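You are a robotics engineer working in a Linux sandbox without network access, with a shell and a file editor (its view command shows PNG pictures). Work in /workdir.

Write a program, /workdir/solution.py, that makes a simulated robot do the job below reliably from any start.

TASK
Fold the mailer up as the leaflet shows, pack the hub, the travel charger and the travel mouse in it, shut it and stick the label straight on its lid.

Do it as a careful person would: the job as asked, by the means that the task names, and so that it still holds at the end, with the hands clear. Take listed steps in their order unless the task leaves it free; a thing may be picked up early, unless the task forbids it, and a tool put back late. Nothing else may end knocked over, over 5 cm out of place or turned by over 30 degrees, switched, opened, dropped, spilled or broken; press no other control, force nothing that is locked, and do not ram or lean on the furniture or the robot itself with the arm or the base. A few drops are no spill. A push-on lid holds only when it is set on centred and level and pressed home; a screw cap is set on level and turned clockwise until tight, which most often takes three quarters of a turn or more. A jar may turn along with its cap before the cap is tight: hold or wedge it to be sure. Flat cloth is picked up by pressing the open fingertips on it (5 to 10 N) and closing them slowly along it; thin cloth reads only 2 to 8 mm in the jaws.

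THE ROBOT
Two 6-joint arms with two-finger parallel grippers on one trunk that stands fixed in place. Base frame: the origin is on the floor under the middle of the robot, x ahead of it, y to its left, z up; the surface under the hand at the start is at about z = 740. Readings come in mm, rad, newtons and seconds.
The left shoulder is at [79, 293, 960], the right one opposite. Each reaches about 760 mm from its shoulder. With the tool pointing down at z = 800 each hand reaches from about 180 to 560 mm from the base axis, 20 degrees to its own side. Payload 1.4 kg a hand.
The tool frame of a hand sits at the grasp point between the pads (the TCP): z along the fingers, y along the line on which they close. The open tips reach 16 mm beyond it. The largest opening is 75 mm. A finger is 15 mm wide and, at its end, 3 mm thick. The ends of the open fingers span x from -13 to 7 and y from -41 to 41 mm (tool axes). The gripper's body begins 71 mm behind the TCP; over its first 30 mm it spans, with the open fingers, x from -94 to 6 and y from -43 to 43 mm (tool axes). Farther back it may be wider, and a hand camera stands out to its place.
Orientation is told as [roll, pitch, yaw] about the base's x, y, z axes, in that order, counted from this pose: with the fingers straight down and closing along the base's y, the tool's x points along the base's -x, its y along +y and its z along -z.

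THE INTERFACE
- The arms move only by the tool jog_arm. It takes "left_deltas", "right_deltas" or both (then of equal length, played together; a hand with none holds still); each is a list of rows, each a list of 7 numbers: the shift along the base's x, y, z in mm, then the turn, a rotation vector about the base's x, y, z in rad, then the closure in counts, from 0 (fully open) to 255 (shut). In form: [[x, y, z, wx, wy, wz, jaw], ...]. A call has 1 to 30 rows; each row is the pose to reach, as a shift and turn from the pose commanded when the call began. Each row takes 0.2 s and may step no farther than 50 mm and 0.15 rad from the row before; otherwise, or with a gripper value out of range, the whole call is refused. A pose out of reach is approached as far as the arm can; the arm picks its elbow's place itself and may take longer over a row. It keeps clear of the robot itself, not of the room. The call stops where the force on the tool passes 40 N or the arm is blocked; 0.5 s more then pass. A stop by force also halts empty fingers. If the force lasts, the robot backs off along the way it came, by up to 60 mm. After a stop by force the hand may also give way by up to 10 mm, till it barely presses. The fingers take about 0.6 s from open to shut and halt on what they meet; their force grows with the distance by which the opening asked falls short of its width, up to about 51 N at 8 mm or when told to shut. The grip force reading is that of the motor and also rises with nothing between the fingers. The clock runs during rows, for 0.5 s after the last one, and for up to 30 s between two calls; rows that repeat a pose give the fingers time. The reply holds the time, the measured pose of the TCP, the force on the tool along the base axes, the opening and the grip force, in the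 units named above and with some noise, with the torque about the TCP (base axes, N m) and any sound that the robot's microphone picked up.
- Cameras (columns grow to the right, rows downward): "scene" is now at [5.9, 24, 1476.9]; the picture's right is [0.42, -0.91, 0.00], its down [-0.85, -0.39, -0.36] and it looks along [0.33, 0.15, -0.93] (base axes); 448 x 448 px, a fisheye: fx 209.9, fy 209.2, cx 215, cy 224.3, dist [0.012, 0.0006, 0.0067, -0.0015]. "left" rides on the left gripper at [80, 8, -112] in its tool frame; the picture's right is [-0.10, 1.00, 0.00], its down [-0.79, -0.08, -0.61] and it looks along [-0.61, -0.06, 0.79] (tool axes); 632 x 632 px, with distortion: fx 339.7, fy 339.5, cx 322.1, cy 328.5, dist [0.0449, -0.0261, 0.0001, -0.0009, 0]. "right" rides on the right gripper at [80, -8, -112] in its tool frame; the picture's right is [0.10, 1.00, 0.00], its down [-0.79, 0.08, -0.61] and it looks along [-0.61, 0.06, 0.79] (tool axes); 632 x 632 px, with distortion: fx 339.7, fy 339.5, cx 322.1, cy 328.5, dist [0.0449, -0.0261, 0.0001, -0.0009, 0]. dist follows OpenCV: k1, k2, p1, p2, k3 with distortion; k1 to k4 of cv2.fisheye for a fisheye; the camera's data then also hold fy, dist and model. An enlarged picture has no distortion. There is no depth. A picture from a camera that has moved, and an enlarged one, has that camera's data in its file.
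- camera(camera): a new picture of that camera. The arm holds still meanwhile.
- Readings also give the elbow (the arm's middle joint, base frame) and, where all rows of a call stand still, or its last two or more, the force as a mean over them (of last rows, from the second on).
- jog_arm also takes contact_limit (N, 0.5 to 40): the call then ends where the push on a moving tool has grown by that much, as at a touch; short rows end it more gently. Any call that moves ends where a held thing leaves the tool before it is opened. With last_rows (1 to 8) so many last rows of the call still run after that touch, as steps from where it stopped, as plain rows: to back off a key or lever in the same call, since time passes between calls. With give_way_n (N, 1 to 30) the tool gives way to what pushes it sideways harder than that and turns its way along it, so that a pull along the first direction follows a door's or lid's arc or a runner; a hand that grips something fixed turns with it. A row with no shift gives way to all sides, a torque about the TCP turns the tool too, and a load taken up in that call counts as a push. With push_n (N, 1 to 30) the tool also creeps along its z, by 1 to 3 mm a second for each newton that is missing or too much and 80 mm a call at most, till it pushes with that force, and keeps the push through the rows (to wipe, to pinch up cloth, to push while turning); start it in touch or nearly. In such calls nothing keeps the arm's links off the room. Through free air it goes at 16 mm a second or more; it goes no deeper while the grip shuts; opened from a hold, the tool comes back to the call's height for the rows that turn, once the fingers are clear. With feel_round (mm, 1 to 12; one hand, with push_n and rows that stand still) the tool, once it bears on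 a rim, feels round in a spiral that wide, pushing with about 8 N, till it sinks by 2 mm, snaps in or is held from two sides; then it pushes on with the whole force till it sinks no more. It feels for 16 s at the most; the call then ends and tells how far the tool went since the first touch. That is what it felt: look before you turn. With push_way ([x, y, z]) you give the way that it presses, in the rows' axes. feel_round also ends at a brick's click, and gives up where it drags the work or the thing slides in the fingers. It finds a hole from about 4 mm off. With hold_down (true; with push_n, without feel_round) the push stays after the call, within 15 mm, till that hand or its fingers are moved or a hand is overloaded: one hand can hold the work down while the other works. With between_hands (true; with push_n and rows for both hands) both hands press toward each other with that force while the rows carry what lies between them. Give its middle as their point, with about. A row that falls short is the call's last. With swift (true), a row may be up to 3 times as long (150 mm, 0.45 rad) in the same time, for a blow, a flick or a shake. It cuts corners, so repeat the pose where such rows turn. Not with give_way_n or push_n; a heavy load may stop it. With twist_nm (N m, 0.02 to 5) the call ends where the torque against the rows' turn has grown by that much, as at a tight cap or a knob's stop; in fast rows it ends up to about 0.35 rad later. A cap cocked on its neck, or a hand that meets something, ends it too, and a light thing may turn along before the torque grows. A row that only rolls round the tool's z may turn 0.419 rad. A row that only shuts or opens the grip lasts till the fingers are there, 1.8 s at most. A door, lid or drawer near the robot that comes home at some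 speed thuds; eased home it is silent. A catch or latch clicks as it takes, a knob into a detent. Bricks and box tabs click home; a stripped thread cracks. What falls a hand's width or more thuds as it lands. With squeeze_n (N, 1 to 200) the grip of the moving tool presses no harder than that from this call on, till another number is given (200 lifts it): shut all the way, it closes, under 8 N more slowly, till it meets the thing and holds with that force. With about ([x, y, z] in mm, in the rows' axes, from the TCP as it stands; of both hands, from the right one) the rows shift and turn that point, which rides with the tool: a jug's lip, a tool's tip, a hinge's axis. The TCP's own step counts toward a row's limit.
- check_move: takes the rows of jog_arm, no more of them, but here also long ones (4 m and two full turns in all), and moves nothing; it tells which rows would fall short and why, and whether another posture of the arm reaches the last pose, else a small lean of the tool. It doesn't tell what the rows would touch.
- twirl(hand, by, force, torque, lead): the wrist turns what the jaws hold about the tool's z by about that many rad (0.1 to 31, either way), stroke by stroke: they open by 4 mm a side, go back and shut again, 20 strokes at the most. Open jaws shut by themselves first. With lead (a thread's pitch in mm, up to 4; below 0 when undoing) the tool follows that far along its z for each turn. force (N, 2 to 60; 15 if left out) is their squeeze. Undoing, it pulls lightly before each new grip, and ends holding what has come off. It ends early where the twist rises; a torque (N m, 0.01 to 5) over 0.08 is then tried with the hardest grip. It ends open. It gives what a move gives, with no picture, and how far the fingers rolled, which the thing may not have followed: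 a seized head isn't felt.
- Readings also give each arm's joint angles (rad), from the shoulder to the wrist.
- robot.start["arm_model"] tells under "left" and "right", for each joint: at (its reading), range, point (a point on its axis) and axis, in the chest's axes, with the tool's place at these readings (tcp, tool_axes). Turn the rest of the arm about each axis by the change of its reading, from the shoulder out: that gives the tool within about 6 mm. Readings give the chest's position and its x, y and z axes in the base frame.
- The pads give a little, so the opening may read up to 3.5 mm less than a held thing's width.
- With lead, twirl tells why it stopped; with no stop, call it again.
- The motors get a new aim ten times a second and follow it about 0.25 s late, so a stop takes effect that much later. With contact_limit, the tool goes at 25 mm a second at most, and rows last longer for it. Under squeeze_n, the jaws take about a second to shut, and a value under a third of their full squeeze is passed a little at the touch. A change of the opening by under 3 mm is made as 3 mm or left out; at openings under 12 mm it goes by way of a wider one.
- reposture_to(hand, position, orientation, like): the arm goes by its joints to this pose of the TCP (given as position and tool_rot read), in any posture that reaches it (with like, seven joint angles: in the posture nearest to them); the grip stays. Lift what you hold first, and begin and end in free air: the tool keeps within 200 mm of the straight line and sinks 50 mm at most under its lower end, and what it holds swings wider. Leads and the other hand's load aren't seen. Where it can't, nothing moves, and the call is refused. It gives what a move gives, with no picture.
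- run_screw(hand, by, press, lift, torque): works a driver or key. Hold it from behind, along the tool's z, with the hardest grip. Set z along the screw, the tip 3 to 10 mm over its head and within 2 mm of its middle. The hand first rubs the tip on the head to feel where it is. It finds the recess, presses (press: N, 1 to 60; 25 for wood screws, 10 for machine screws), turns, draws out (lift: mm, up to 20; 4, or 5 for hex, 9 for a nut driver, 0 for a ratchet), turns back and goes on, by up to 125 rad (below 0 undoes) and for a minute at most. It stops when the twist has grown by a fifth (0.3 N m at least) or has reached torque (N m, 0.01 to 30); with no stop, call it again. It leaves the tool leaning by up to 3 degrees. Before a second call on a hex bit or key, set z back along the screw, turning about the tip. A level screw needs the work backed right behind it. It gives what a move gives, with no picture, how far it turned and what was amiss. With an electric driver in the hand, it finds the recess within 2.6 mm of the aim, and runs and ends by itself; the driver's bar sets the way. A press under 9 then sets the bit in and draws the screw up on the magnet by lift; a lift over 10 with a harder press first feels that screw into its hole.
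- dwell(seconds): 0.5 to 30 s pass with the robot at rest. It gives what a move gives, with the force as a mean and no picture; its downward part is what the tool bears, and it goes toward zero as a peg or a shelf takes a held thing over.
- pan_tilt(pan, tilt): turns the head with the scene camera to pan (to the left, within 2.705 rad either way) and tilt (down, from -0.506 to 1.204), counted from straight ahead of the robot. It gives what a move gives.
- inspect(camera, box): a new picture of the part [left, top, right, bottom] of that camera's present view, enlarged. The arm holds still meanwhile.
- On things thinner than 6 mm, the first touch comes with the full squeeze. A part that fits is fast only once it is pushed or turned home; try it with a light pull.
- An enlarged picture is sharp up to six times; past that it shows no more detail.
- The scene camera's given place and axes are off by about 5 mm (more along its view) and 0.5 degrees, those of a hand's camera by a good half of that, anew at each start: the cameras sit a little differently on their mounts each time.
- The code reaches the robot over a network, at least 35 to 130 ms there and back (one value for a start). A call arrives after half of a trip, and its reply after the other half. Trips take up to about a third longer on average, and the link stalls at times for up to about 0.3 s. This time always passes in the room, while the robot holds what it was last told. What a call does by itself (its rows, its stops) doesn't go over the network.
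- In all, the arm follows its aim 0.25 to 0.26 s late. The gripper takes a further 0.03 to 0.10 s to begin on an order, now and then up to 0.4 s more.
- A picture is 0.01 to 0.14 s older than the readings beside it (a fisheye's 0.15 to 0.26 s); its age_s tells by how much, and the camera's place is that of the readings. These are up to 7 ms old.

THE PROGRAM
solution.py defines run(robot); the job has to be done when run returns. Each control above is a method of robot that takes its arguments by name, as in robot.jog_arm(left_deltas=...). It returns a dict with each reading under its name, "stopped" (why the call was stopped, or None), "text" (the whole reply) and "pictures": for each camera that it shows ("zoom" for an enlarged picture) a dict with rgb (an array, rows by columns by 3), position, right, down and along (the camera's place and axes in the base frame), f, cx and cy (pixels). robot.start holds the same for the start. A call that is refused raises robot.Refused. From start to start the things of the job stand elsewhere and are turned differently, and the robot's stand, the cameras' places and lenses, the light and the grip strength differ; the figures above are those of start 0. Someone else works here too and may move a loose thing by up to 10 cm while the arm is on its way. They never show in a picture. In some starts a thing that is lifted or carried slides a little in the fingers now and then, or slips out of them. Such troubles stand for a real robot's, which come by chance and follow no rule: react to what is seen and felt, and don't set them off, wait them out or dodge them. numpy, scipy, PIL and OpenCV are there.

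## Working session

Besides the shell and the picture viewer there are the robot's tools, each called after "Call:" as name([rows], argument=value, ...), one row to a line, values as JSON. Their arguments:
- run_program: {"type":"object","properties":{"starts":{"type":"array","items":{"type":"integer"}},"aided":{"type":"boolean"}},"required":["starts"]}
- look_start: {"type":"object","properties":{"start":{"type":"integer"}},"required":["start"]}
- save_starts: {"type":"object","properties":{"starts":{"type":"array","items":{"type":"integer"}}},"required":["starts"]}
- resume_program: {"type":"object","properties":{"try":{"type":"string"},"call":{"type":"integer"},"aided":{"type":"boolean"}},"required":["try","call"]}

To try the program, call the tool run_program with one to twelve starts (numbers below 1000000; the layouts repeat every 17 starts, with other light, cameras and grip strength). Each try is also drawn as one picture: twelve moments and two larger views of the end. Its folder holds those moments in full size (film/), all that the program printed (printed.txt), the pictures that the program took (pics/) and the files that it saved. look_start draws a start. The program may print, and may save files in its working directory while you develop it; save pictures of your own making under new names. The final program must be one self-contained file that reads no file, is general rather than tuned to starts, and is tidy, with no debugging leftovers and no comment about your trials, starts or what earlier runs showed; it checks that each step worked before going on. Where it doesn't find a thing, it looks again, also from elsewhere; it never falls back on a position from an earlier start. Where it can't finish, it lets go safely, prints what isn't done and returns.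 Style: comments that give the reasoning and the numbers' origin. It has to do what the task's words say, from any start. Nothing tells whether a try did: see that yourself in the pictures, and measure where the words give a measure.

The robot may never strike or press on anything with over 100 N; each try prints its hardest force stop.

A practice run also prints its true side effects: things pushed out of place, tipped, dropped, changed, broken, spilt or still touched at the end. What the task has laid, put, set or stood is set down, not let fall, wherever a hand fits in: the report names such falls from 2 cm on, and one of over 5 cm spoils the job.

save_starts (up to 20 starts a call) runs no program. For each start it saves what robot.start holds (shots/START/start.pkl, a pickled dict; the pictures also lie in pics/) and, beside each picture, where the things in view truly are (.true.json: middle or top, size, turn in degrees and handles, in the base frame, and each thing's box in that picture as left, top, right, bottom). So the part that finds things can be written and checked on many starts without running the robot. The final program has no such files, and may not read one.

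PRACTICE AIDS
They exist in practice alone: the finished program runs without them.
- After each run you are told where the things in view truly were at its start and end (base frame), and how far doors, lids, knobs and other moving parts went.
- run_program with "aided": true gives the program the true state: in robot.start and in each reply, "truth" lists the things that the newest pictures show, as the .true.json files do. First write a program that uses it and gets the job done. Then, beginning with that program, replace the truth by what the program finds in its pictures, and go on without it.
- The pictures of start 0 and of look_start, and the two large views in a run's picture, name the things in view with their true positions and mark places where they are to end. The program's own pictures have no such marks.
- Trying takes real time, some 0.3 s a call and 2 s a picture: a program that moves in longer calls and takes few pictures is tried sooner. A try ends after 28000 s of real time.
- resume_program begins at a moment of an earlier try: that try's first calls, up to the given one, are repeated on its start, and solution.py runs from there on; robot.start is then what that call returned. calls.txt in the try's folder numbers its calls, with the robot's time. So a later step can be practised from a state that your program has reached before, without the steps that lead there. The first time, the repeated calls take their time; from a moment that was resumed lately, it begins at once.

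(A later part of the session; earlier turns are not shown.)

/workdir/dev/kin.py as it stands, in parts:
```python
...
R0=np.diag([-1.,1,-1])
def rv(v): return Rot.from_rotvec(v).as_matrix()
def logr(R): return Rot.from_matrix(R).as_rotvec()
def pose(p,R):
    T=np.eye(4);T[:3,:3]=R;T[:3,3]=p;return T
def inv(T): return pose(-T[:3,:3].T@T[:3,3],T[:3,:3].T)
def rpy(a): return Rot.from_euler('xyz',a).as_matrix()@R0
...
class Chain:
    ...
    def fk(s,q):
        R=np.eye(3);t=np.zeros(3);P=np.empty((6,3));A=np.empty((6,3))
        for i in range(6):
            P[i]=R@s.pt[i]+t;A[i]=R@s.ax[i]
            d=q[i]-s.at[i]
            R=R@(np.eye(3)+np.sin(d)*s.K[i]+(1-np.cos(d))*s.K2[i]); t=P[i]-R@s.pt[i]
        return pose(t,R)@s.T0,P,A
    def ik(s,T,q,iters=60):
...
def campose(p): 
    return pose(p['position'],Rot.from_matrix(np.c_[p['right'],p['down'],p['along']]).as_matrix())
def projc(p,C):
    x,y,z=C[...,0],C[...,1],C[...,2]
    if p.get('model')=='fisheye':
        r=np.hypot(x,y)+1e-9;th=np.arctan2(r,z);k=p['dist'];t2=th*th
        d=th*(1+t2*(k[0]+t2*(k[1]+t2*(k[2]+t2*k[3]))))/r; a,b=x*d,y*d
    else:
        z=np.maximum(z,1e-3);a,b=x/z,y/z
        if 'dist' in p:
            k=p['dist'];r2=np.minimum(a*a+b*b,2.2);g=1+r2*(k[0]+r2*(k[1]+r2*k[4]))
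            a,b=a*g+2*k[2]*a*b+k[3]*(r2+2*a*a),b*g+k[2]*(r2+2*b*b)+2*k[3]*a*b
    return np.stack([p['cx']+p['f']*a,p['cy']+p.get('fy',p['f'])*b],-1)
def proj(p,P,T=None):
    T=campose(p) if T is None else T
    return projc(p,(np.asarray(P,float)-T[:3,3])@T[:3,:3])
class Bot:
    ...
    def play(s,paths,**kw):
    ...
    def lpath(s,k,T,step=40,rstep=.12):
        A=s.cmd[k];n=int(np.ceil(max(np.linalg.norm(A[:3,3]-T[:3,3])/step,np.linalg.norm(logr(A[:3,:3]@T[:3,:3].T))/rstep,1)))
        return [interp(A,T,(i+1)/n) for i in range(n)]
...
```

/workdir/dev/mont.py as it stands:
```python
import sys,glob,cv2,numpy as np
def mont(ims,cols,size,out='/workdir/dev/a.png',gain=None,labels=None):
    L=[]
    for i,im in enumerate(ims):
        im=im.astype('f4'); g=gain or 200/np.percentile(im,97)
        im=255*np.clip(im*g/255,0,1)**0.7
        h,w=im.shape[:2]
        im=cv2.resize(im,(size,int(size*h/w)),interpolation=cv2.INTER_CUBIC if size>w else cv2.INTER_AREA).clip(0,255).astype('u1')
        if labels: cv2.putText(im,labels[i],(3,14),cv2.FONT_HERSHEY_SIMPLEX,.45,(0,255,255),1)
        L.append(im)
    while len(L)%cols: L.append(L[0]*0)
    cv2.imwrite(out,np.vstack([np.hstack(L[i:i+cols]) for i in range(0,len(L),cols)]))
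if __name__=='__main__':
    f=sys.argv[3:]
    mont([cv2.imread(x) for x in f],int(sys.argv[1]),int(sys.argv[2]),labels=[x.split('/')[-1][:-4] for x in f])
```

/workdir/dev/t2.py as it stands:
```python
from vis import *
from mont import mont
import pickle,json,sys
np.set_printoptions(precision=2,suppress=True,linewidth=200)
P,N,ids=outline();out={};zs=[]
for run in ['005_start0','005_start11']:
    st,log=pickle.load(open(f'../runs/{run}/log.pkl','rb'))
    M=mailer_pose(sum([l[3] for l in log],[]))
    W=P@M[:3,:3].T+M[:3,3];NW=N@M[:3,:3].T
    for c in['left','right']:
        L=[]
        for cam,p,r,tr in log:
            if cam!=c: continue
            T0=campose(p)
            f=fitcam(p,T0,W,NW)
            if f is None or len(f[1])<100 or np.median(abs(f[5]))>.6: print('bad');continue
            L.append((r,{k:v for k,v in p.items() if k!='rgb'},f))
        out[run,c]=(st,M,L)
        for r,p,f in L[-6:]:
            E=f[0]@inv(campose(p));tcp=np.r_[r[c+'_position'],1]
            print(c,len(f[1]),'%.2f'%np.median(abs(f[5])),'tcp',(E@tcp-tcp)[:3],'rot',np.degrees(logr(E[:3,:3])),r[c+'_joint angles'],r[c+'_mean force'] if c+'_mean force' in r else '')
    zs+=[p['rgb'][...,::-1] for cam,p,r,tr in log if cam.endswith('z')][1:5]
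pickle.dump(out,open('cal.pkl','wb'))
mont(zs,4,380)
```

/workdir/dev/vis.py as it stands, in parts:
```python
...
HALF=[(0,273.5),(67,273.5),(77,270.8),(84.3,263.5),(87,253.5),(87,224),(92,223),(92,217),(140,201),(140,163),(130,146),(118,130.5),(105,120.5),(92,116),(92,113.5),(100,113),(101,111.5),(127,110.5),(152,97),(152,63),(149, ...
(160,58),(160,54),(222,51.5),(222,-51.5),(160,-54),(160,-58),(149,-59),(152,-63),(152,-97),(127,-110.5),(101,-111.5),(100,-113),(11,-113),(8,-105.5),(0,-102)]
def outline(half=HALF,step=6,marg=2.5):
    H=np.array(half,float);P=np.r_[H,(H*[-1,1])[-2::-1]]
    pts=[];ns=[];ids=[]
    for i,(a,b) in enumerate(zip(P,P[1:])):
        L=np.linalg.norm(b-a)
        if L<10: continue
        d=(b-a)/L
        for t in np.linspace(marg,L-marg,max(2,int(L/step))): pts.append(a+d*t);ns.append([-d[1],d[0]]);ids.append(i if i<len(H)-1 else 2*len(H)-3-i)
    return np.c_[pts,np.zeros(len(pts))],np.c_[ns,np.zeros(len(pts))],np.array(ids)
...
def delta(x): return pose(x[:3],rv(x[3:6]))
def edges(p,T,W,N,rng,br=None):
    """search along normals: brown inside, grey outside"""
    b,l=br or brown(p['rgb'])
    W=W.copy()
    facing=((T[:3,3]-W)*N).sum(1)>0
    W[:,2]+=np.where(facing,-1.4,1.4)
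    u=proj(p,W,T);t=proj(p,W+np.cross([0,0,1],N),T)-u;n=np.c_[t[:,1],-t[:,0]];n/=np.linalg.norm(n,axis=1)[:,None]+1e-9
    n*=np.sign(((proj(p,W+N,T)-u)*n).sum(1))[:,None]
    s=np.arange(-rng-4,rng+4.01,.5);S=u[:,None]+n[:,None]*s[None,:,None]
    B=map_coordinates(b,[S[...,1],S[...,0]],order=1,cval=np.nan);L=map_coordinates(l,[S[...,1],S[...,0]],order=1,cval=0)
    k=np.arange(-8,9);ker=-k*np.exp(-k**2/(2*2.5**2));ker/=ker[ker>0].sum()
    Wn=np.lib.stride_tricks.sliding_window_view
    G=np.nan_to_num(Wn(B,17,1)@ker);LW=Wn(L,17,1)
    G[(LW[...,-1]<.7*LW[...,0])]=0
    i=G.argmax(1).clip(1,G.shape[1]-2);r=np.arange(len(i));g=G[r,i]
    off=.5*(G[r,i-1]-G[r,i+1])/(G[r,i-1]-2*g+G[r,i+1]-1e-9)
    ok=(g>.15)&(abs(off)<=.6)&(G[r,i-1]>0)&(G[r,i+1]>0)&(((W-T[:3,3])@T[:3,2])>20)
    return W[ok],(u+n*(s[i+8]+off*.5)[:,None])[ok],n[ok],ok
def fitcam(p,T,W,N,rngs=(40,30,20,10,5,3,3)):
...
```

View /workdir/dev/a.png

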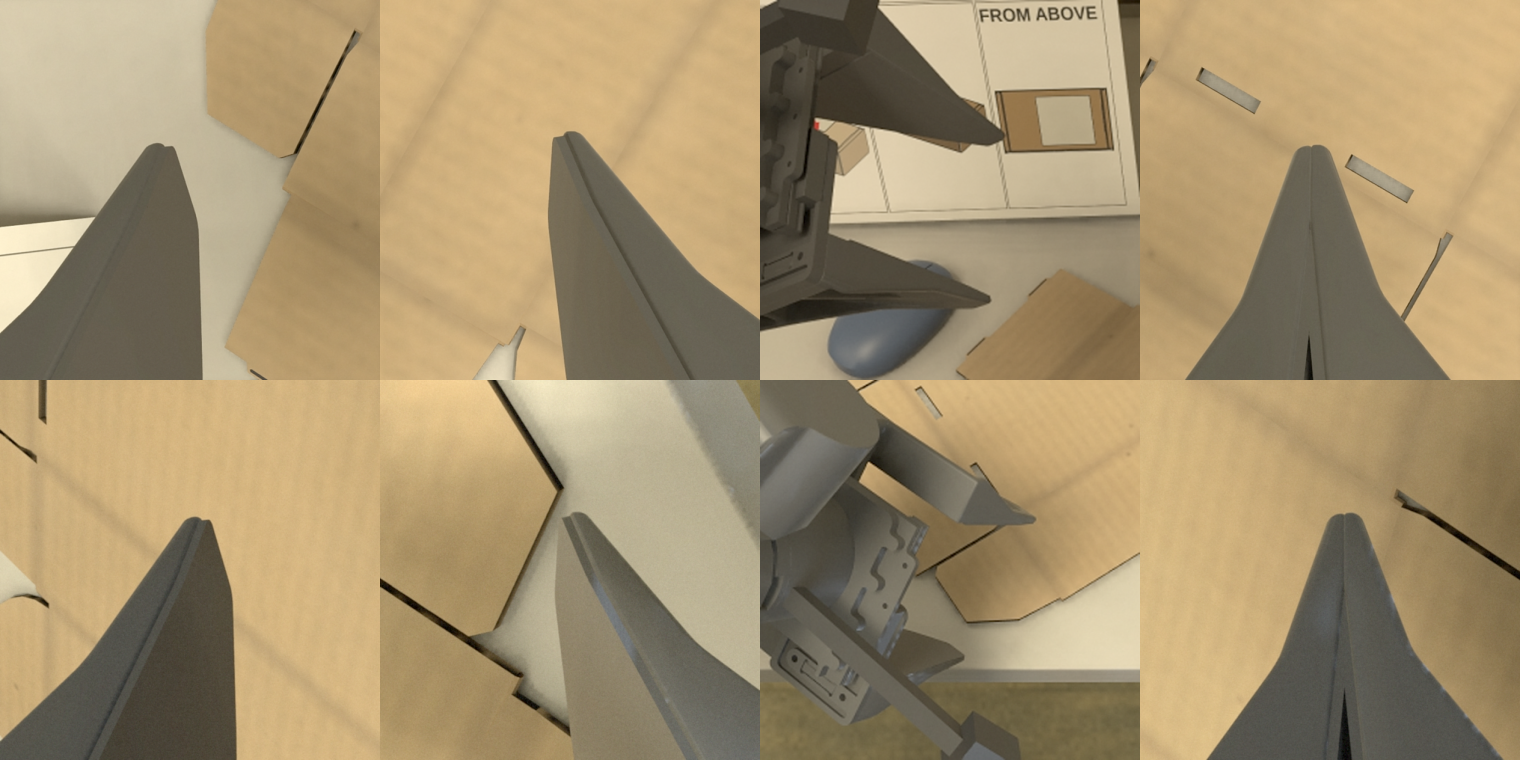

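```bash
cd /workdir/dev; cat > t3.py <<'E'
from vis import *
import pickle
np.set_printoptions(precision=2,suppress=True,linewidth=220)
out=pickle.load(open('cal.pkl','rb'))
def grav(ch,q):
    T,P,A=ch.fk(q)
    ms=[(1,(P[1]+P[2])/2,1.47),(2,(P[2]+P[3])/2,.98),(3,(P[3]+P[4])/2,.47),(4,P[5],.4),(5,(T@[-44,0,-90,1])[:3],.6)]
    return np.array([sum(np.cross((c-P[j])/1000,[0,0,-9.81*m])@A[j] for i,c,m in ms if i>=j) for j in range(6)])
for (run,c),(st,M,L) in out.items():
    ch=Chain(st,c)
    Tm=[pose(r[c+'_position'],rpy(r[c+'_tool_rot'])) for r,p,f in L]
    Q=[ch.ik(T,np.array(r[c+'_joint angles'])[J])[0] for T,(r,p,f) in zip(Tm,L)]
    X=[inv(T)@campose(p) for T,(r,p,f) in zip(Tm,L)]
    G=[grav(ch,q) for q in Q]
    S=np.sign(np.diff(np.array([Q[0]*0]+Q),axis=0)); 
    for i,d in zip(range(-5,0),[-1,1,-1,1,1]): S[i]=d*np.array([1,1,-1,1,1,1])
    def res(x):
        R=[]
        for q,g,Xi,s,(r,p,f) in zip(Q,G,X,S,L):
            T=delta(x[24:30]*[1,1,1,.01,.01,.01])@ch.fk(q+x[:6]*.01+x[12:18]*g*.001+x[18:24]*s*.001+x[30:36]*.01*(q-np.mean(Q,0)))[0]
            Tt=f[0]@inv(Xi@delta(x[6:12]*[1,1,1,.01,.01,.01]))
            R.append(np.r_[Tt[:3,3]-T[:3,3],logr(Tt[:3,:3]@T[:3,:3].T)*300])
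        return np.array(R)
    print(run,c,len(L))
    for name,idx in [('off',range(12)),('off+g',range(17)),('off+g+bl',range(24)),('+base',range(30)),('+scale',[*range(24),*range(30,36)]),('all',range(36))]:
        idx=list(idx)
        def full(y): x=np.zeros(36);x[idx]=y;return x
        o=least_squares(lambda y:np.r_[res(full(y)).ravel(),y*.05],np.zeros(len(idx)),loss='soft_l1')
        x=full(o.x);r=res(x)
        print('  ',name,'rms',np.sqrt((r**2).mean(0)))
        if name in('off+g+bl','all'): print('      off',x[:6],'cam',x[6:12],'g',x[12:18],'\n      bl',x[18:24],x[24:])
E
python3 t3.py
```

```text
005_start0 left 28
   off rms [2.85 3.58 2.97 2.15 2.15 1.46]
   off+g rms [2.65 4.2  1.68 2.44 1.66 1.33]
   off+g+bl rms [2.77 4.24 1.73 2.33 1.61 1.18]
      off [ 2.48 -6.73  8.85 -8.62  2.19 -9.49] cam [-2.83  3.03  2.4  -0.83  3.39 -4.75] g [ 0.    3.27 -5.17 12.07  2.52 -0.02] 
      bl [-1.62 -0.38 -0.11  0.   -1.55  0.03] [0. 0. 0. 0. 0. 0. 0. 0. 0. 0. 0. 0.]
   +base rms [0.56 0.71 0.41 0.72 0.67 0.69]
   +scale rms [2.15 2.07 1.57 2.23 1.91 1.72]
   all rms [0.53 0.73 0.36 0.7  0.66 0.67]
      off [ 1.78  0.23 -0.99 -5.54  1.88 -2.26] cam [ 5.13 -1.75  4.14 -0.84 -1.6   2.73] g [-0.    0.04  1.79  5.46  6.23  0.  ] 
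      bl [-1.96 -0.11  0.   -0.24 -1.08 -0.25] [-2.09 -6.14 -0.85 -0.33 -0.87  1.19  0.14  0.61 -0.11 -0.57 -0.06  0.02]
005_start0 right 31
   off rms [2.32 2.65 1.38 1.1  1.03 1.37]
   off+g rms [2.01 2.44 1.16 1.62 0.83 1.35]
   off+g+bl rms [1.83 2.22 1.2  1.62 0.9  1.27]
      off [-1.46  2.63 -2.66  4.9   1.5  -0.41] cam [-0.17 -3.03  1.28 -0.76 -0.1   0.3 ] g [ 0.   -0.57  0.63  6.28 -2.2  -0.01] 
      bl [-2.11 -0.74 -0.2  -0.7  -1.04  0.14] [0. 0. 0. 0. 0. 0. 0. 0. 0. 0. 0. 0.]
   +base rms [0.65 0.65 0.55 0.45 0.45 0.6 ]
   +scale rms [1.74 1.59 1.16 1.19 1.04 1.3 ]
   all rms [0.65 0.61 0.5  0.45 0.47 0.6 ]
      off [-5.42 -1.55  0.82  4.17  0.8   1.15] cam [-1.06 -0.95 -1.15 -0.59 -0.12  0.44] g [-0.    3.   -1.25  9.59  8.56  0.07] 
      bl [-1.75 -0.83 -0.39 -0.4  -0.63 -0.38] [ 5.28 -6.2  -4.7  -0.38 -1.24  5.42  0.19 -1.41  0.31  0.34 -0.   -0.  ]
005_start11 left 30
   off rms [2.59 4.17 2.39 2.62 2.82 1.65]
   off+g rms [2.26 4.81 1.34 2.43 2.19 1.66]
   off+g+bl rms [2.42 4.64 1.33 2.51 2.06 1.68]
      off [ 4.94 -5.77  4.41 -7.29  8.   -2.34] cam [ 1.4  -1.51 -3.6  -0.46 -1.72  1.21] g [ 0.    2.62 -1.35 11.8  -1.03 -0.09] 
      bl [ 1.16 -0.22 -1.51  0.11  1.92 -1.11] [0. 0. 0. 0. 0. 0. 0. 0. 0. 0. 0. 0.]
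   +base rms [1.34 0.99 0.74 0.46 0.47 0.67]
   +scale rms [2.47 3.79 1.49 2.05 2.02 1.79]
   all rms [1.28 0.99 0.68 0.46 0.44 0.62]
      off [ 1.31  0.58 -1.07 -6.    6.92 -2.73] cam [ 4.   -0.03 -2.07  0.1  -2.43  2.67] g [ 0.    0.19  2.02  6.14  6.29 -0.04] 
      bl [-1.06 -0.54 -0.48 -0.79 -0.33 -0.28] [ -2.15 -11.18   1.14  -0.81  -1.64  -1.14   0.36   0.74   0.23   0.34  -0.34   0.1 ]
005_start11 right 29
   off rms [3.08 4.61 2.03 1.13 2.71 1.19]
   off+g rms [2.72 4.4  1.55 1.91 2.49 1.15]
   off+g+bl rms [2.76 4.26 1.65 1.9  2.39 1.2 ]
      off [-1.86  2.   -4.66  7.05  0.99  4.57] cam [-0.34 -4.84  6.   -0.29  0.63 -1.73] g [-0.   -0.61  2.41 11.97 -6.73  0.02] 
      bl [-1.08 -0.85 -0.08  0.8  -0.45 -0.8 ] [0. 0. 0. 0. 0. 0. 0. 0. 0. 0. 0. 0.]
   +base rms [1.52 1.1  0.64 0.74 0.52 0.88]
   +scale rms [2.41 3.72 2.14 1.52 1.86 1.31]
   all rms [1.49 1.03 0.58 0.73 0.52 0.93]
      off [-5.62  0.5   0.04  6.24  1.26  2.95] cam [ 3.18  0.74 -3.12 -0.19 -1.41  1.74] g [ 0.   -0.65  1.22  3.71  7.3   0.04] 
      bl [-1.4  -0.3  -0.13 -0.32 -0.73 -1.13] [ 5.78 -7.13 -6.07 -0.29 -0.64  5.93 -0.31  0.83 -0.19 -0.19  0.37  0.04]
```

```bash
cd /workdir/dev; cat > t4.py <<'E'
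from vis import *
import pickle
np.set_printoptions(precision=2,suppress=True,linewidth=220)
out=pickle.load(open('cal.pkl','rb'))
P,N,ids=outline()
H=np.array(HALF,float)
tt=np.array([np.linalg.norm([abs(p[0]),p[1]]-H[i])/np.linalg.norm(H[i+1]-H[i]) for p,i in zip(P,ids)])
B=np.zeros((len(P),2*len(H)));B[np.arange(len(P)),2*ids]=1-tt;B[np.arange(len(P)),2*ids+1]=tt
# linearised: per picture pose (eliminated), per camera intrinsics + px bias, shared outline
rows=[];ys=[];nk=6
for ci,((run,c),(st,M,L)) in enumerate(out.items()):
    for r,p,(T,w,u,n,ok,fun) in L:
        f0=lambda p,T,w:((proj(p,w,T)-u)*n).sum(1)
        r0=f0(p,T,w)
        Jp=np.array([(f0(p,T@delta(np.eye(6)[i]*1e-4),w)-r0)/1e-4 for i in range(6)]).T
        Jo=((f0(p,T,w+.01*N[ok]@M[:3,:3].T)-r0)/.01)[:,None]*B[ok]
        facing=(w[:,2]<741)
        jz=(f0(p,T,w+[0,0,.01])-r0)/.01
        Jk=np.zeros((len(w),4*nk))
        for j,q in enumerate([dict(p,f=p['f']+1,fy=p['fy']+1),dict(p,fy=p['fy']+1),dict(p,cx=p['cx']+1),dict(p,cy=p['cy']+1),dict(p,dist=p['dist']+[.01,0,0,0,0])]): Jk[:,ci*nk+j]=f0(q,T,w)-r0
        Jk[:,ci*nk+5]=1
        wt=1/np.sqrt(1+(r0/.6)**2)
        A=np.c_[Jo,Jk,jz*facing]*wt[:,None];Jp*=wt[:,None];Pm=np.eye(len(w))-Jp@np.linalg.pinv(Jp)
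        rows.append(Pm@A);ys.append(-Pm@(r0*wt))
A=np.vstack(rows);y=np.concatenate(ys)
x=np.linalg.solve(A.T@A+.3*np.eye(A.shape[1]),A.T@y)
print(y.std(),(y-A@x).std());print(x[2*len(H):-1].reshape(4,-1),x[-1])
for i in sorted(set(ids)):
    d=H[i+1]-H[i];d/=np.linalg.norm(d);n=np.array([-d[1],d[0]]);print(H[i]+n*x[2*i],H[i+1]+n*x[2*i+1])
E
python3 t4.py
cat > t5.py <<'E'
from vis import *
import pickle
out=pickle.load(open('cal.pkl','rb'))
S=4;xs=np.arange(0,235,1/S); ys=np.arange(280,-120,-1/S);X,Y=np.meshgrid(xs,ys);acc=[]
for run in ['005_start0']:
  st,log=pickle.load(open(f'../runs/{run}/log.pkl','rb'))
  for c in ['left','right']:
    st,M,L=out[run,c]
    for r,p,f in L:
        rgb=[l[1]['rgb'] for l in log if l[0]==c and l[2]['t']==r['t']][0]
        if f[0][2,3]>1000: continue
        for s in(1,-1):
            W=np.stack([s*X,Y,X*0+1.4],-1)@M[:3,:3].T+M[:3,3];u=proj(p,W,f[0]).astype('f4')
            o=cv2.remap(rgb,u[...,0],u[...,1],cv2.INTER_CUBIC).astype('f2');o[o.sum(-1)<190]=np.nan;acc.append(o)
acc=acc[::max(1,len(acc)//20)]
o=np.nanmean(np.array(acc),0,dtype='f4');cv2.imwrite('a.png',np.nan_to_num(o[...,::-1]*1.6).clip(0,255).astype('u1'))
E
python3 t5.py 2>/dev/null
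```

```text
0.29302248183880325 0.17411472737847938
[[ 0.26  0.09 -0.6  -0.18  0.05 -0.28]
 [ 0.08  0.04 -0.18 -0.46  0.05 -0.38]
 [ 0.28  0.18 -0.46 -0.38  0.   -0.39]
 [ 0.66 -0.13 -0.24 -0.25 -0.01 -0.28]] 0.2152333625354246
[  0.   274.06] [ 67.   274.02]
[ 67.11 273.9 ] [ 77.07 271.07]
[ 77.05 270.85] [ 84.27 263.47]
[ 84.54 263.57] [ 87.27 253.57]
[ 87.39 253.5 ] [ 87.33 224.  ]
[ 92.02 217.05] [139.7  200.11]
[139.94 201.  ] [139.97 163.  ]
[140.17 162.9 ] [130.32 145.81]
[130.38 145.71] [118.37 130.21]
[118.38 130.01] [105.47 119.89]
[105.24 119.8 ] [ 92.18 115.49]
[101.01 111.72] [126.98 110.01]
[126.84 110.2 ] [151.62  96.31]
[152.32  97.  ] [152.37  63.  ]
[148.97  58.64] [160.02  58.22]
[160.01  54.35] [221.99  51.3 ]
[222.19  51.5 ] [222.23 -51.5 ]
[221.98 -50.91] [160. -54.]
[159.98 -57.81] [148.93 -58.27]
[152.42 -63.  ] [152.32 -97.  ]
[151.52 -96.12] [ 126.7  -109.95]
[ 126.96 -109.55] [ 101.   -111.39]
[ 100.   -113.28] [  11.   -113.38]
```

View /workdir/dev/a.png

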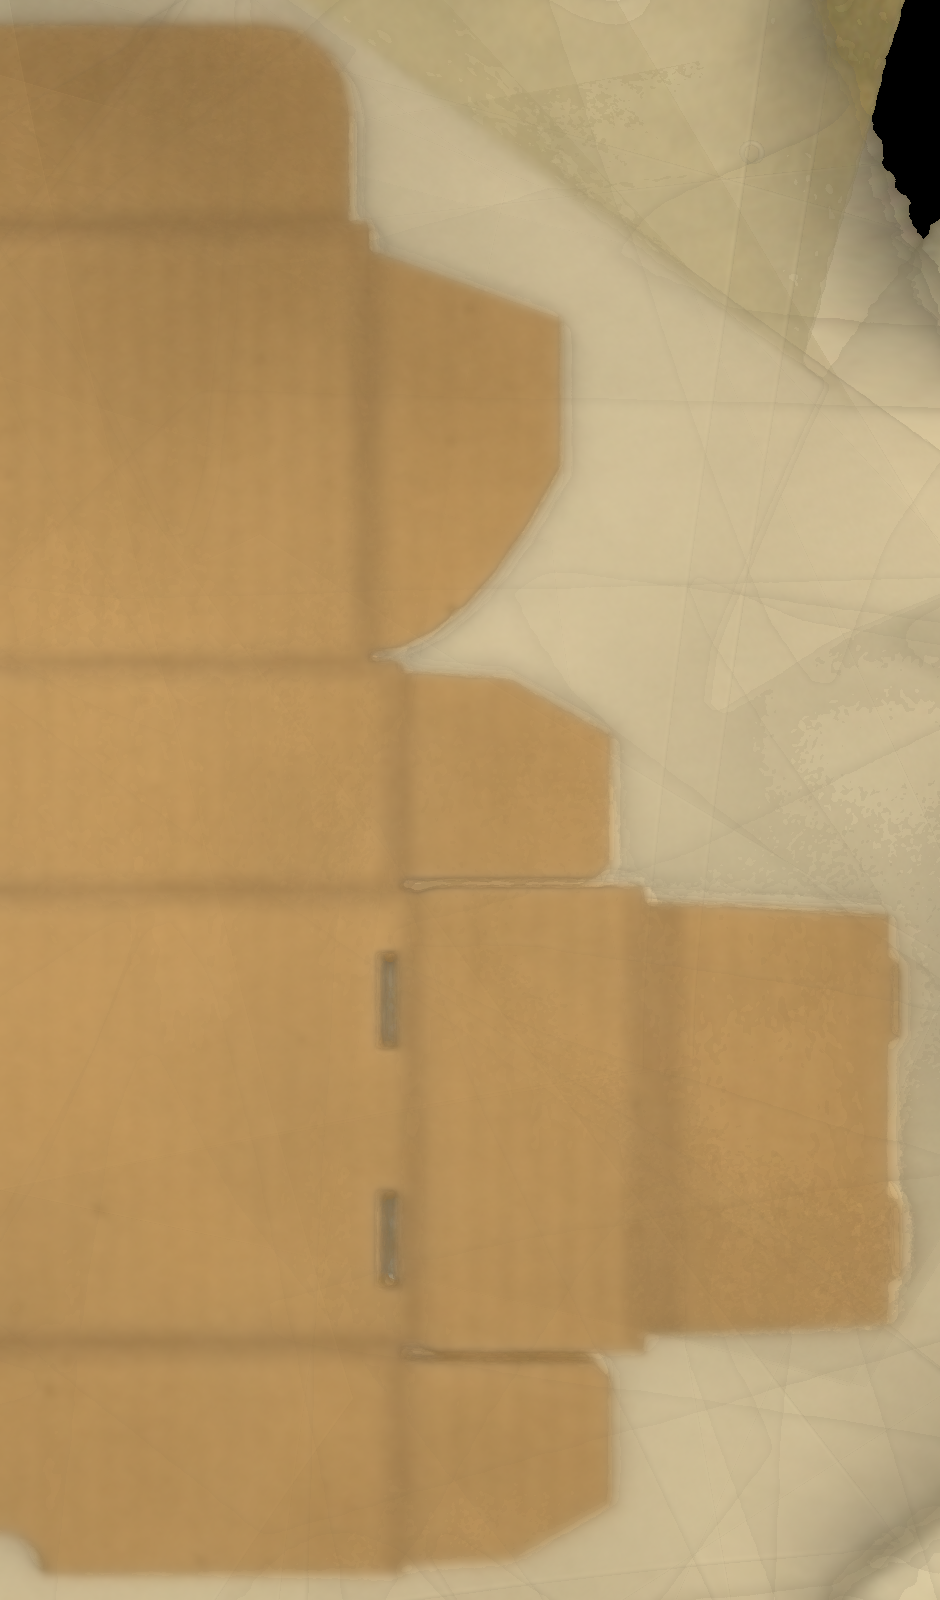

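```bash
cd /workdir/dev; python3 - <<'E'
import re
s=open('vis.py').read()
a=s.index('HALF=');b=s.index('def outline')
s=s[:a]+'''HALF=[(0,273.9),(67,273.9),(77,271.0),(84.4,263.5),(87.3,253.5),(87.3,224),(92,223),(92,217),(140,200),(140,163),(130.3,145.8),(118.4,130.1),(105.3,119.8),(92,115.5),(92,113.5),(100,113),(101,111.6),(127,109.8),(152.3,95.8),(152.3,63),(149,58.2),
(160,58.1),(160,54.2),(222.2,51.1),(222.2,-51.1),(160,-54.2),(160,-58.1),(149,-58.2),(152.3,-63),(152.3,-95.8),(127,-109.8),(101,-111.6),(100,-113.4),(11,-113.4),(8,-105.5),(0,-102)]
'''+s[b:]
s=s.replace("(s[i+8]+off*.5)","(s[i+8]+off*.5+.3)")
open('vis.py','w').write(s)
s=open('kin.py').read()
s=s.replace("p['cx']+p['f']*a,p['cy']+","p['cx']-.5+p['f']*a,p['cy']-.5+")
open('kin.py','w').write(s)
E
python3 t2.py >/dev/null
cat > t3.py <<'E'
from vis import *
import pickle,copy
np.set_printoptions(precision=2,suppress=True,linewidth=220)
out=pickle.load(open('cal.pkl','rb'))
def grav(ch,q):
    T,P,A=ch.fk(q)
    ms=[(1,(P[1]+P[2])/2,1.47),(2,(P[2]+P[3])/2,.98),(3,(P[3]+P[4])/2,.47),(4,P[5],.4),(5,(T@[-44,0,-90,1])[:3],.6)]
    return np.array([sum(np.cross((c-P[j])/1000,[0,0,-9.81*m])@A[j] for i,c,m in ms if i>=j) for j in range(6)])
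for (run,c),(st,M,L) in out.items():
    ch=Chain(st,c)
    Tm=[pose(r[c+'_position'],rpy(r[c+'_tool_rot'])) for r,p,f in L]
    Q=[ch.ik(T,np.array(r[c+'_joint angles'])[J])[0] for T,(r,p,f) in zip(Tm,L)]
    X=[inv(T)@campose(p) for T,(r,p,f) in zip(Tm,L)]
    G=[grav(ch,q) for q in Q]
    S=np.sign(np.diff(np.array([Q[0]*0]+Q),axis=0)); 
    for i,d in zip(range(-5,0),[-1,1,-1,1,0]): S[i]=d*np.array([1,1,-1,1,1,1])
    U=[]
    for r,p,(T,w,u,n,ok,fun) in L:
        f0=lambda T:((proj(p,w,T)-u)*n).sum(1)
        Jp=np.array([(f0(T@delta(np.eye(6)[i]*1e-4))-f0(T))/1e-4 for i in range(6)]).T
        C=np.linalg.inv(Jp.T@Jp)*.5**2+np.diag([.3,.3,.3,.001,.001,.001])**2
        U.append(np.linalg.cholesky(np.linalg.inv(C)).T)
    def res(x,rep=False):
        R=[];c2=copy.copy(ch)
        c2.pt=ch.pt.copy();c2.T0=ch.T0.copy()
        for j,d in zip([2,3,4],x[36:39]):
            v=ch.pt[j]-ch.pt[j-1];v*=d/np.linalg.norm(v);c2.pt[j:]+=v;c2.T0[:3,3]+=v
        for q,g,Xi,s,(r,p,f),Ui in zip(Q,G,X,S,L,U):
            B=pose(ch.pt[0],np.eye(3))
            T=B@delta(x[24:30]*[1,1,1,.01,.01,0])@inv(B)@c2.fk(q+x[:6]*.01+x[12:18]*g*.001+x[18:24]*s*.001+x[30:36]*.01*(q-np.mean(Q,0))+x[39:45]*.001*np.tanh(g/.05))[0]
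            Xc=Xi@delta(x[6:12]*[1,1,1,.002,.002,.002])
            Tt=f[0]@inv(Xc);D=inv(f[0])@T@Xc
            R.append(np.r_[Tt[:3,3]-T[:3,3],logr(Tt[:3,:3]@T[:3,:3].T)*300] if rep else Ui@np.r_[D[:3,3],logr(D[:3,:3])])
        return np.array(R)
    print(run,c,len(L))
    for name,idx in [('bt',[*range(17),24,25,26]),('bt+bl',range(27)),('+brot',range(29)),('+scale',[*range(27),*range(30,36)]),('+len',[*range(27),36,37,38]),('+gbl',[*range(27),*range(42,45)]),('all',range(45))]:
        idx=list(idx)
        def full(y): x=np.zeros(45);x[idx]=y;return x
        o=least_squares(lambda y:np.r_[res(full(y)).ravel(),y*.1],np.zeros(len(idx)),loss='soft_l1',xtol=1e-4,ftol=1e-4)
        x=full(o.x);r=res(x,True)
        print('  ',name,'%.0f'%o.cost,'med',np.median(abs(r),0),'rms',np.sqrt((r**2).mean(0))[:3])
        if name in('+gbl','all'): print('      off',x[:6],'cam',x[6:12],'g',x[12:18],'\n      bl',x[18:24],'base',x[24:29],x[30:36],x[36:39],x[42:])
E
time python3 t3.py
```

```text
005_start0 left 28
   bt 110 med [0.3  0.68 0.17 0.2  0.27 0.56] rms [0.53 0.79 0.29]
   bt+bl 83 med [0.27 0.45 0.2  0.27 0.25 0.34] rms [0.5  0.62 0.29]
   +brot 71 med [0.29 0.4  0.13 0.24 0.26 0.44] rms [0.42 0.55 0.2 ]
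   +scale 78 med [0.17 0.48 0.14 0.22 0.2  0.38] rms [0.49 0.63 0.29]
   +len 83 med [0.22 0.46 0.23 0.29 0.18 0.34] rms [0.5  0.63 0.29]
   +gbl 73 med [0.24 0.4  0.16 0.27 0.18 0.33] rms [0.5  0.56 0.28]
      off [ 0.6  -0.34 -0.55 -5.65  1.99 -5.18] cam [ 1.06 -2.19  4.91 -3.48  0.73  2.17] g [-0.    0.7  -0.19  6.9  -3.49  0.  ] 
      bl [-1.72 -0.34 -0.17 -0.4  -0.78 -0.  ] base [-14.02  -2.23   1.23   0.     0.  ] [0. 0. 0. 0. 0. 0.] [0. 0. 0.] [1.72 2.63 0.06]
   all 60 med [0.23 0.3  0.11 0.25 0.18 0.48] rms [0.43 0.49 0.17]
      off [ 0.63 -0.04 -1.25 -5.78  1.91 -5.02] cam [ 1.28 -2.06  4.67 -3.56  0.26  2.54] g [0.   1.15 1.17 8.27 6.68 0.01] 
      bl [-1.49 -0.34 -0.11 -0.41 -0.74 -0.12] base [-13.04  -2.73   2.27  -0.11  -0.55] [ 0.1   0.16  0.54  0.42  0.18 -0.02] [-1.29 -0.72  0.04] [1.84 2.45 0.21]
005_start0 right 31
   bt 212 med [0.66 0.52 0.61 0.42 0.33 0.62] rms [0.89 0.71 0.87]
   bt+bl 188 med [0.48 0.41 0.54 0.48 0.37 0.45] rms [0.74 0.61 0.88]
   +brot 77 med [0.28 0.34 0.14 0.22 0.18 0.26] rms [0.44 0.57 0.42]
   +scale 178 med [0.57 0.46 0.64 0.43 0.39 0.5 ] rms [0.72 0.64 0.8 ]
   +len 185 med [0.63 0.46 0.63 0.41 0.37 0.47] rms [0.76 0.62 0.85]
   +gbl 182 med [0.58 0.34 0.59 0.4  0.4  0.46] rms [0.74 0.59 0.87]
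      off [-0.07 -0.41  0.64  4.09  1.61  1.3 ] cam [-1.55 -0.8  -0.66 -2.37  0.76  0.1 ] g [ 0.    0.69 -0.55  7.02  1.71 -0.04] 
      bl [-1.78 -0.67 -0.43  0.07 -0.87 -0.12] base [ 9.77  1.09 -2.88  0.    0.  ] [0. 0. 0. 0. 0. 0.] [0. 0. 0.] [ 2.53  0.92 -0.35]
   all 66 med [0.29 0.32 0.16 0.13 0.16 0.29] rms [0.43 0.51 0.39]
      off [ 0.14 -0.82  1.07  4.03  0.7   1.68] cam [-1.68 -0.89 -0.58 -2.01 -0.03  0.94] g [-0.    1.53 -0.99  8.66  7.78  0.07] 
      bl [-1.96 -0.88 -0.18  0.01 -0.53 -0.51] base [11.   -0.16 -2.99 -0.43 -1.18] [ 0.07 -0.61 -0.14  0.02  0.2  -0.01] [0.51 0.43 0.21] [1.82 1.74 1.39]
005_start11 left 30
   bt 187 med [0.52 0.37 0.36 0.54 0.35 0.69] rms [1.29 1.11 0.7 ]
   bt+bl 174 med [0.41 0.37 0.31 0.46 0.36 0.61] rms [1.25 1.05 0.66]
   +brot 122 med [0.43 0.39 0.15 0.13 0.19 0.46] rms [1.24 0.98 0.44]
   +scale 153 med [0.28 0.38 0.29 0.34 0.27 0.29] rms [1.14 1.09 0.71]
   +len 172 med [0.43 0.41 0.28 0.4  0.37 0.56] rms [1.24 1.06 0.69]
   +gbl 172 med [0.48 0.38 0.31 0.42 0.32 0.68] rms [1.26 1.05 0.66]
      off [ 2.42 -1.76 -0.64 -5.6   7.24 -5.85] cam [ 0.2   0.61 -2.27  0.86 -3.87  2.26] g [ 0.    0.87  0.76  3.5  -6.3   0.07] 
      bl [-0.68 -0.64 -0.46 -0.44  0.43 -0.41] base [-14.71  -4.93  -1.63   0.     0.  ] [0. 0. 0. 0. 0. 0.] [0. 0. 0.] [0.4  1.37 0.95]
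   all 105 med [0.37 0.43 0.16 0.19 0.11 0.23] rms [1.19 1.01 0.47]
      off [ 2.49 -0.48  0.18 -6.11  6.96 -5.89] cam [-0.13  0.42 -1.71  1.58 -3.02  0.89] g [ 0.    1.02 -0.03  5.59  6.25 -0.04] 
      bl [-1.24 -0.43 -0.25 -0.29 -0.48 -0.38] base [-13.89  -4.82  -1.46  -0.73  -1.54] [ 0.33 -0.34 -0.3  -0.01 -0.14  0.11] [0.25 0.05 0.13] [ 1.14  0.63 -0.76]
005_start11 right 29
   bt 170 med [0.32 0.65 0.28 0.38 0.29 0.38] rms [1.5  1.11 0.59]
   bt+bl 163 med [0.32 0.49 0.31 0.42 0.36 0.4 ] rms [1.46 1.01 0.57]
   +brot 121 med [0.27 0.47 0.2  0.26 0.2  0.49] rms [1.45 0.81 0.41]
   +scale 159 med [0.38 0.45 0.3  0.32 0.28 0.5 ] rms [1.46 0.97 0.52]
   +len 157 med [0.4  0.52 0.3  0.36 0.32 0.43] rms [1.35 0.96 0.47]
   +gbl 155 med [0.3  0.5  0.44 0.34 0.29 0.43] rms [1.41 0.96 0.6 ]
      off [ 0.01 -0.83  0.4   6.1   1.43  4.58] cam [ 0.66 -0.32 -1.66 -0.26 -1.56 -0.38] g [  0.     0.43   0.42   4.02 -10.76   0.06] 
      bl [-0.78 -0.07 -0.5  -0.56  0.1  -0.78] base [16.06 -0.04 -4.41  0.    0.  ] [0. 0. 0. 0. 0. 0.] [0. 0. 0.] [2.08 3.28 1.16]
   all 101 med [0.39 0.39 0.26 0.15 0.23 0.49] rms [1.05 0.77 0.34]
      off [ 0.05  1.08 -0.12  5.57  1.13  4.63] cam [ 0.81  0.44 -2.63 -0.13 -1.89  0.59] g [ 0.   -0.18  1.08 12.57 -0.06  0.06] 
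      bl [-0.88 -0.65 -0.36 -0.44 -0.4  -0.66] base [19.03  1.44 -2.56  0.32 -1.32] [ 0.07  1.76  1.15  1.06  0.04 -0.02] [-3.52 -2.56  0.71] [2.78 4.23 1.15]
real	1m4.920s
user	1m11.905s
sys	0m0.052s
```

```bash
cd /workdir
cat > solution.py <<'E'
import sys,os,pickle,time
sys.path.insert(0,'/workdir/dev')
from vis import *
def run(robot):
    b=Bot(robot);t0=time.time();out=[]
    for k,s in(('left',1),('right',-1)):
        b.last=robot.reposture_to(hand=k,position=[330,220*s,950],orientation=[0,0,0]);b.cmd[k]=pose([330,220*s,950],R0)
        out.append((dict(b.cmd),b.last,0))
    rs=np.random.RandomState(0)
    for i in range(60):
        P={}
        for k,s in(('left',1),('right',-1)):
            while True:
                if i%5==0: T=pose([rs.uniform(280,420),s*rs.uniform(130,250),rs.uniform(850,950)],rv(rs.uniform(-.5,.5,3))@R0)
                else: T=pose(b.cmd[k][:3,3]+rs.uniform(-1,1,3)*[30,10,3,15][i%5-1],rv(rs.uniform(-.05,.05,3)*(i%5==1))@b.cmd[k][:3,:3])
                q,e=b.ch[k].ik(T,b.q(k))
                if e<.1 and abs(q[3])<1.45: break
            P[k]=b.lpath(k,T,step=[30,8,3,3,30][i%5])
        b.play(P);out.append((P,b.last,1))
        if i%7==0: b.last=robot.dwell(seconds=1.5);out.append((P,b.last,2))
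    pickle.dump((robot.start,out),open('log.pkl','wb'));print(time.time()-t0)
E
```

```text
(no output)
```

Call:
run_program(starts=[24])

```text
start 24: the program ran to its end; ended at 105 s after 71 calls; force stops 0; side effects: none; picture: runs/006_start24/film.png
truly, at the start (base frame, mm): mailer middle [358.0, -92.0, 741.0], turned -104.0 degrees; hub middle [520.0, 311.0, 748.0], turned -163.0 degrees; mailer inside top [362.0, -93.0, 743.0], turned -104.0 degrees; travel charger middle [306.0, -412.0, 751.0], turned -144.0 degrees; travel mouse middle [523.0, 188.0, 752.0], turned -72.0 degrees; mailer right front ear middle [247.0, -192.0, 741.0], turned to -0.0 degrees (shut 90.0, open 0.0); mailer right outer wall middle [326.0, -220.0, 741.0], turned to -0.0 degrees (shut 90.0, open 0.0); orange clip caddy middle [340.0, 300.0, 759.0], turned -84.0 degrees; mailer right wall top middle [318.0, -250.0, 741.0], turned to 0.0 degrees (shut 90.0, open 0.0); mailer right inner wall middle [311.0, -281.0, 741.0], turned to 0.0 degrees (shut 90.0, open 0.0); mailer front wall middle [276.0, -71.0, 741.0], turned to 0.0 degrees (shut 90.0, open 0.0); mailer right back ear middle [409.0, -233.0, 741.0], turned to 0.0 degrees (shut 90.0, open 0.0); mailer back wall middle [441.0, -112.0, 741.0], turned to -0.0 degrees (shut 90.0, open 0.0); mailer right lid wing middle [495.0, -242.0, 741.0], turned to 0.0 degrees (shut 90.0, open 0.0); mailer left front ear middle [307.0, 50.0, 741.0], turned to -0.0 degrees (shut 90.0, open 0.0); mailer left outer wall middle [390.0, 36.0, 741.0], turned to -0.0 degrees (shut 90.0, open 0.0)
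truly, at the end (base frame, mm): mailer middle [358.0, -92.0, 741.0], turned -104.0 degrees; hub middle [520.0, 311.0, 748.0], turned -163.0 degrees; mailer inside top [362.0, -93.0, 743.0], turned -104.0 degrees; travel charger middle [306.0, -412.0, 751.0], turned -144.0 degrees; travel mouse middle [523.0, 188.0, 752.0], turned -72.0 degrees; mailer right outer wall middle [326.0, -220.0, 741.0], turned to -0.0 degrees (shut 90.0, open 0.0); mailer right wall top middle [318.0, -250.0, 741.0], turned to 0.0 degrees (shut 90.0, open 0.0); mailer right inner wall middle [311.0, -281.0, 741.0], turned to 0.0 degrees (shut 90.0, open 0.0); mailer right front ear middle [247.0, -192.0, 741.0], turned to -0.0 degrees (shut 90.0, open 0.0); mailer right back ear middle [409.0, -233.0, 741.0], turned to 0.0 degrees (shut 90.0, open 0.0); mailer left front ear middle [307.0, 50.0, 741.0], turned to -0.0 degrees (shut 90.0, open 0.0); mailer front wall middle [276.0, -71.0, 741.0], turned to 0.0 degrees (shut 90.0, open 0.0); mailer left inner wall middle [406.0, 98.0, 741.0], turned to 0.0 degrees (shut 90.0, open 0.0); mailer back wall middle [441.0, -112.0, 741.0], turned to -0.0 degrees (shut 90.0, open 0.0); mailer left wall top middle [398.0, 67.0, 741.0], turned to 0.0 degrees (shut 90.0, open 0.0); mailer left outer wall middle [390.0, 36.0, 741.0], turned to -0.0 degrees (shut 90.0, open 0.0)
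truly, parts that move: mailer right front ear turns from 90 (shut) to 0 (open) degrees: -0 at the start, -0 to -0 on the way, -0 at the end; mailer right outer wall turns from 90 (shut) to 0 (open) degrees: -0 at the start, -0 to -0 on the way, -0 at the end; mailer right wall top turns from 90 (shut) to 0 (open) degrees: 0 at the start, 0 to 0 on the way, 0 at the end; mailer right inner wall turns from 90 (shut) to 0 (open) degrees: 0 at the start, 0 to 0 on the way, 0 at the end; mailer front wall turns from 90 (shut) to 0 (open) degrees: 0 at the start, 0 to 0 on the way, 0 at the end; mailer right back ear turns from 90 (shut) to 0 (open) degrees: 0 at the start, 0 to 0 on the way, 0 at the end; mailer back wall turns from 90 (shut) to 0 (open) degrees: -0 at the start, -0 to -0 on the way, -0 at the end; mailer right lid wing turns from 90 (shut) to 0 (open) degrees: 0 at the start, 0 to 0 on the way, 0 at the end
71.31503224372864
```

```bash
cd /workdir/dev; cat > t6.py <<'E'
from vis import *
import pickle,glob
np.set_printoptions(precision=1,suppress=True,linewidth=220)
st,out=pickle.load(open(glob.glob('../runs/006*/log.pkl')[0],'rb'))
print({k:(p['f'],p['cx']) for k,p in st['pictures'].items()})
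for c in ['left','right']:
    ch=Chain(st,c);E=[];TA=[];qp=np.zeros(6);FE=[];D=[]
    for i,(P,r,kind) in enumerate(out[1:]):
        Tc=P[c] if kind==0 else P[c][-1]
        qr=np.array(r[c+'_joint angles'])[J];Tm=pose(r[c+'_position'],rpy(r[c+'_tool_rot']))
        F,Pj,A=ch.fk(qr);FE.append(F[:3,3]-Tm[:3,3])
        qm=ch.ik(Tm,qr)[0];qc=ch.ik(Tc,qr)[0]
        tau=np.cross(A,(F[:3,3]-Pj)/1000)@r[c+'_ft_force']+A@r[c+'_moment']
        E.append(qc-qm);TA.append(tau);D.append(qc-qp)
        if c=='left' and i<24: print(kind,'dq',(qc-qp)*1000,'e',(qc-qm)*1000,'p',Tm[:3,3]-Tc[:3,3])
        qp=qc
    E=np.array(E);TA=np.array(TA);D=np.array(D);print('fk err',np.abs(FE).max(0))
    for j in range(6): 
        m=abs(D[:,j])>.02
        k=np.polyfit(np.sign(D[m,j]),E[m,j]*1000,1)
        print(j,np.polyfit(E[:,j],TA[:,j],1),'%.2f'%np.corrcoef(E[:,j],TA[:,j])[0,1],k,'%.1f'%np.std(np.polyval(k,np.sign(D[m,j]))-E[m,j]*1000))
E
python3 t6.py
```

```text
{'scene': (209.9, 215.0), 'right': (339.7, 322.1), 'left': (339.7, 322.1)}
0 dq [ 249.7  203.1 1720.3 1218.2 1570.9  249.7] e [-1.  -1.6  6.  -5.8  2.4  5. ] p [ 0.  -0.5  1.1]
1 dq [   7.4   66.    66.8 -190.5   67.1  151.5] e [ 0.5  7.1 -5.8 -1.   3.8  5. ] p [-1.7  0.2  0.8]
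2 dq [0. 0. 0. 0. 0. 0.] e [ 0.5  7.1 -5.8 -1.   3.8  5. ] p [-1.7  0.2  0.8]
1 dq [ -61.4   23.9 -146.8  123.1   28.   -35.1] e [ 0.9  5.6 -7.9  6.7  3.5 -4.8] p [-0.4 -0.4 -0.3]
1 dq [-12.9 -21.4  31.2 -11.   -0.7 -12.9] e [-0.3 -0.7 -3.7 -0.9  3.8 -7.3] p [-1.3 -0.8 -1. ]
1 dq [  6.9   5.9 -11.6   6.3   0.4   6.9] e [ 1.4  2.7 -5.9  3.6  3.4  0.6] p [-0.7  0.  -0.6]
1 dq [ 34.2 -25.8  14.5  14.6   1.9  34.3] e [-0.7 -2.1 -0.5  3.4  3.5  2.5] p [ 0.4 -0.8 -0.8]
1 dq [-137.2  128.2  -42.4 -210.3 -572.8 -652.1] e [-1.4  0.2  2.3 -0.4 -8.1 -9.4] p [0.5 0.3 0.3]
1 dq [ 17.5   3.7   2.9 -38.7 -28.6  76.2] e [ -1.8   2.6   0.5  -3.2 -10.5   1.2] p [-0.3  1.   0.3]
1 dq [ 24.4   2.4 -29.1  13.6   5.3  27.2] e [ 0.2  1.6  0.7  2.5 -4.1  3.6] p [1.  0.7 0.4]
2 dq [0. 0. 0. 0. 0. 0.] e [ 0.2  1.6  0.7  2.5 -4.1  3.6] p [1.  0.7 0.4]
1 dq [-6.5 -6.4 10.  -0.2 -1.4 -7.2] e [-1.  -0.4  0.1  2.2 -5.7 -0.8] p [ 0.6  0.4 -0.5]
1 dq [ -2.2  17.9 -80.1  63.3  -0.5  -2.4] e [-0.6  4.9 -4.9  2.8 -6.1 -2.6] p [-0.5  0.6  0.1]
1 dq [ 326.5 -114.5  276.7  167.6  542.9  766.2] e [1.4 0.9 2.  0.7 2.2 8. ] p [0.7 0.  0.6]
1 dq [-49.9 101.6 -29.7 -35.   29.2   3.8] e [-1.1  2.3 -3.3 -3.8  3.8  3.3] p [-2.  -0.   0.4]
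1 dq [-10.4  20.6 -21.6   0.3   1.5 -10.3] e [-1.9  3.9 -6.6 -2.1  5.8 -4.4] p [-2.7 -0.7  0.1]
1 dq [  3.7   7.1 -10.7   3.9  -0.6   3.7] e [-0.9  6.1 -7.   1.5  4.2 -1.8] p [-1.7 -0.4  0.4]
1 dq [  1.3 -41.   48.7  -7.6  -0.2   1.3] e [ 1.2 -4.7  3.1 -3.6  4.5 -1.4] p [-0.3 -0.4 -0.4]
2 dq [ 0. -0.  0. -0.  0. -0.] e [ 0.9 -4.1  1.3 -4.   5.7 -1.5] p [-1.  -0.4 -0.5]
1 dq [-148.2 -507.7  365.5 -275.2  -48.9 -607.8] e [-2.8 -0.6 -3.3 -2.3 -8.1 -9.9] p [-1.5  0.6 -1.1]
1 dq [135.3 -80.4  21.   68.7  40.8 170.4] e [ 0.5 -5.1  3.1  2.4  4.8  5.9] p [ 1.1 -0.9 -0.2]
1 dq [ 15.3 -10.7   1.1  10.6   3.9  14.8] e [-1.2 -5.1  2.   3.5  4.3  4.3] p [ 0.9 -1.2 -0.5]
1 dq [-10.    8.6  -0.6  -8.6  -2.6  -9.7] e [-1.2  1.5 -0.9 -3.7  2.8 -3.6] p [-1.3 -0.4 -0. ]
1 dq [ 26.7  57.9 -48.5  -7.6   6.9  25.9] e [ 2.1 -2.1  3.3 -6.6  5.3  7.2] p [-0.7  0.3  0.3]
fk err [0.8 0.5 0.8]
0 [-13.3   0. ] -0.11 [0.7 0. ] 1.7
1 [10.3  0.1] 0.17 [ 2.7 -0.5] 3.6
2 [-54.5   0.1] -0.32 [ 1.4 -0. ] 4.2
3 [11.8  0. ] 0.12 [ 3.6 -0.2] 3.3
4 [-4.2  0. ] -0.18 [ 6.3 -1.9] 1.9
5 [-6.2 -0. ] -0.51 [ 5.6 -0.4] 2.6
fk err [0.8 0.7 0.5]
0 [-34.   0.] -0.34 [1.6 0.3] 2.2
1 [3.2 0.1] 0.05 [ 3.  -0.6] 3.6
2 [-88.4   0.1] -0.48 [2.1 0.7] 3.4
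3 [34.1  0. ] 0.35 [ 3.5 -0.5] 3.4
4 [ 3.9 -0. ] 0.24 [ 7.1 -0.2] 2.9
5 [-3.9  0. ] -0.33 [4.6 0.5] 3.0
```

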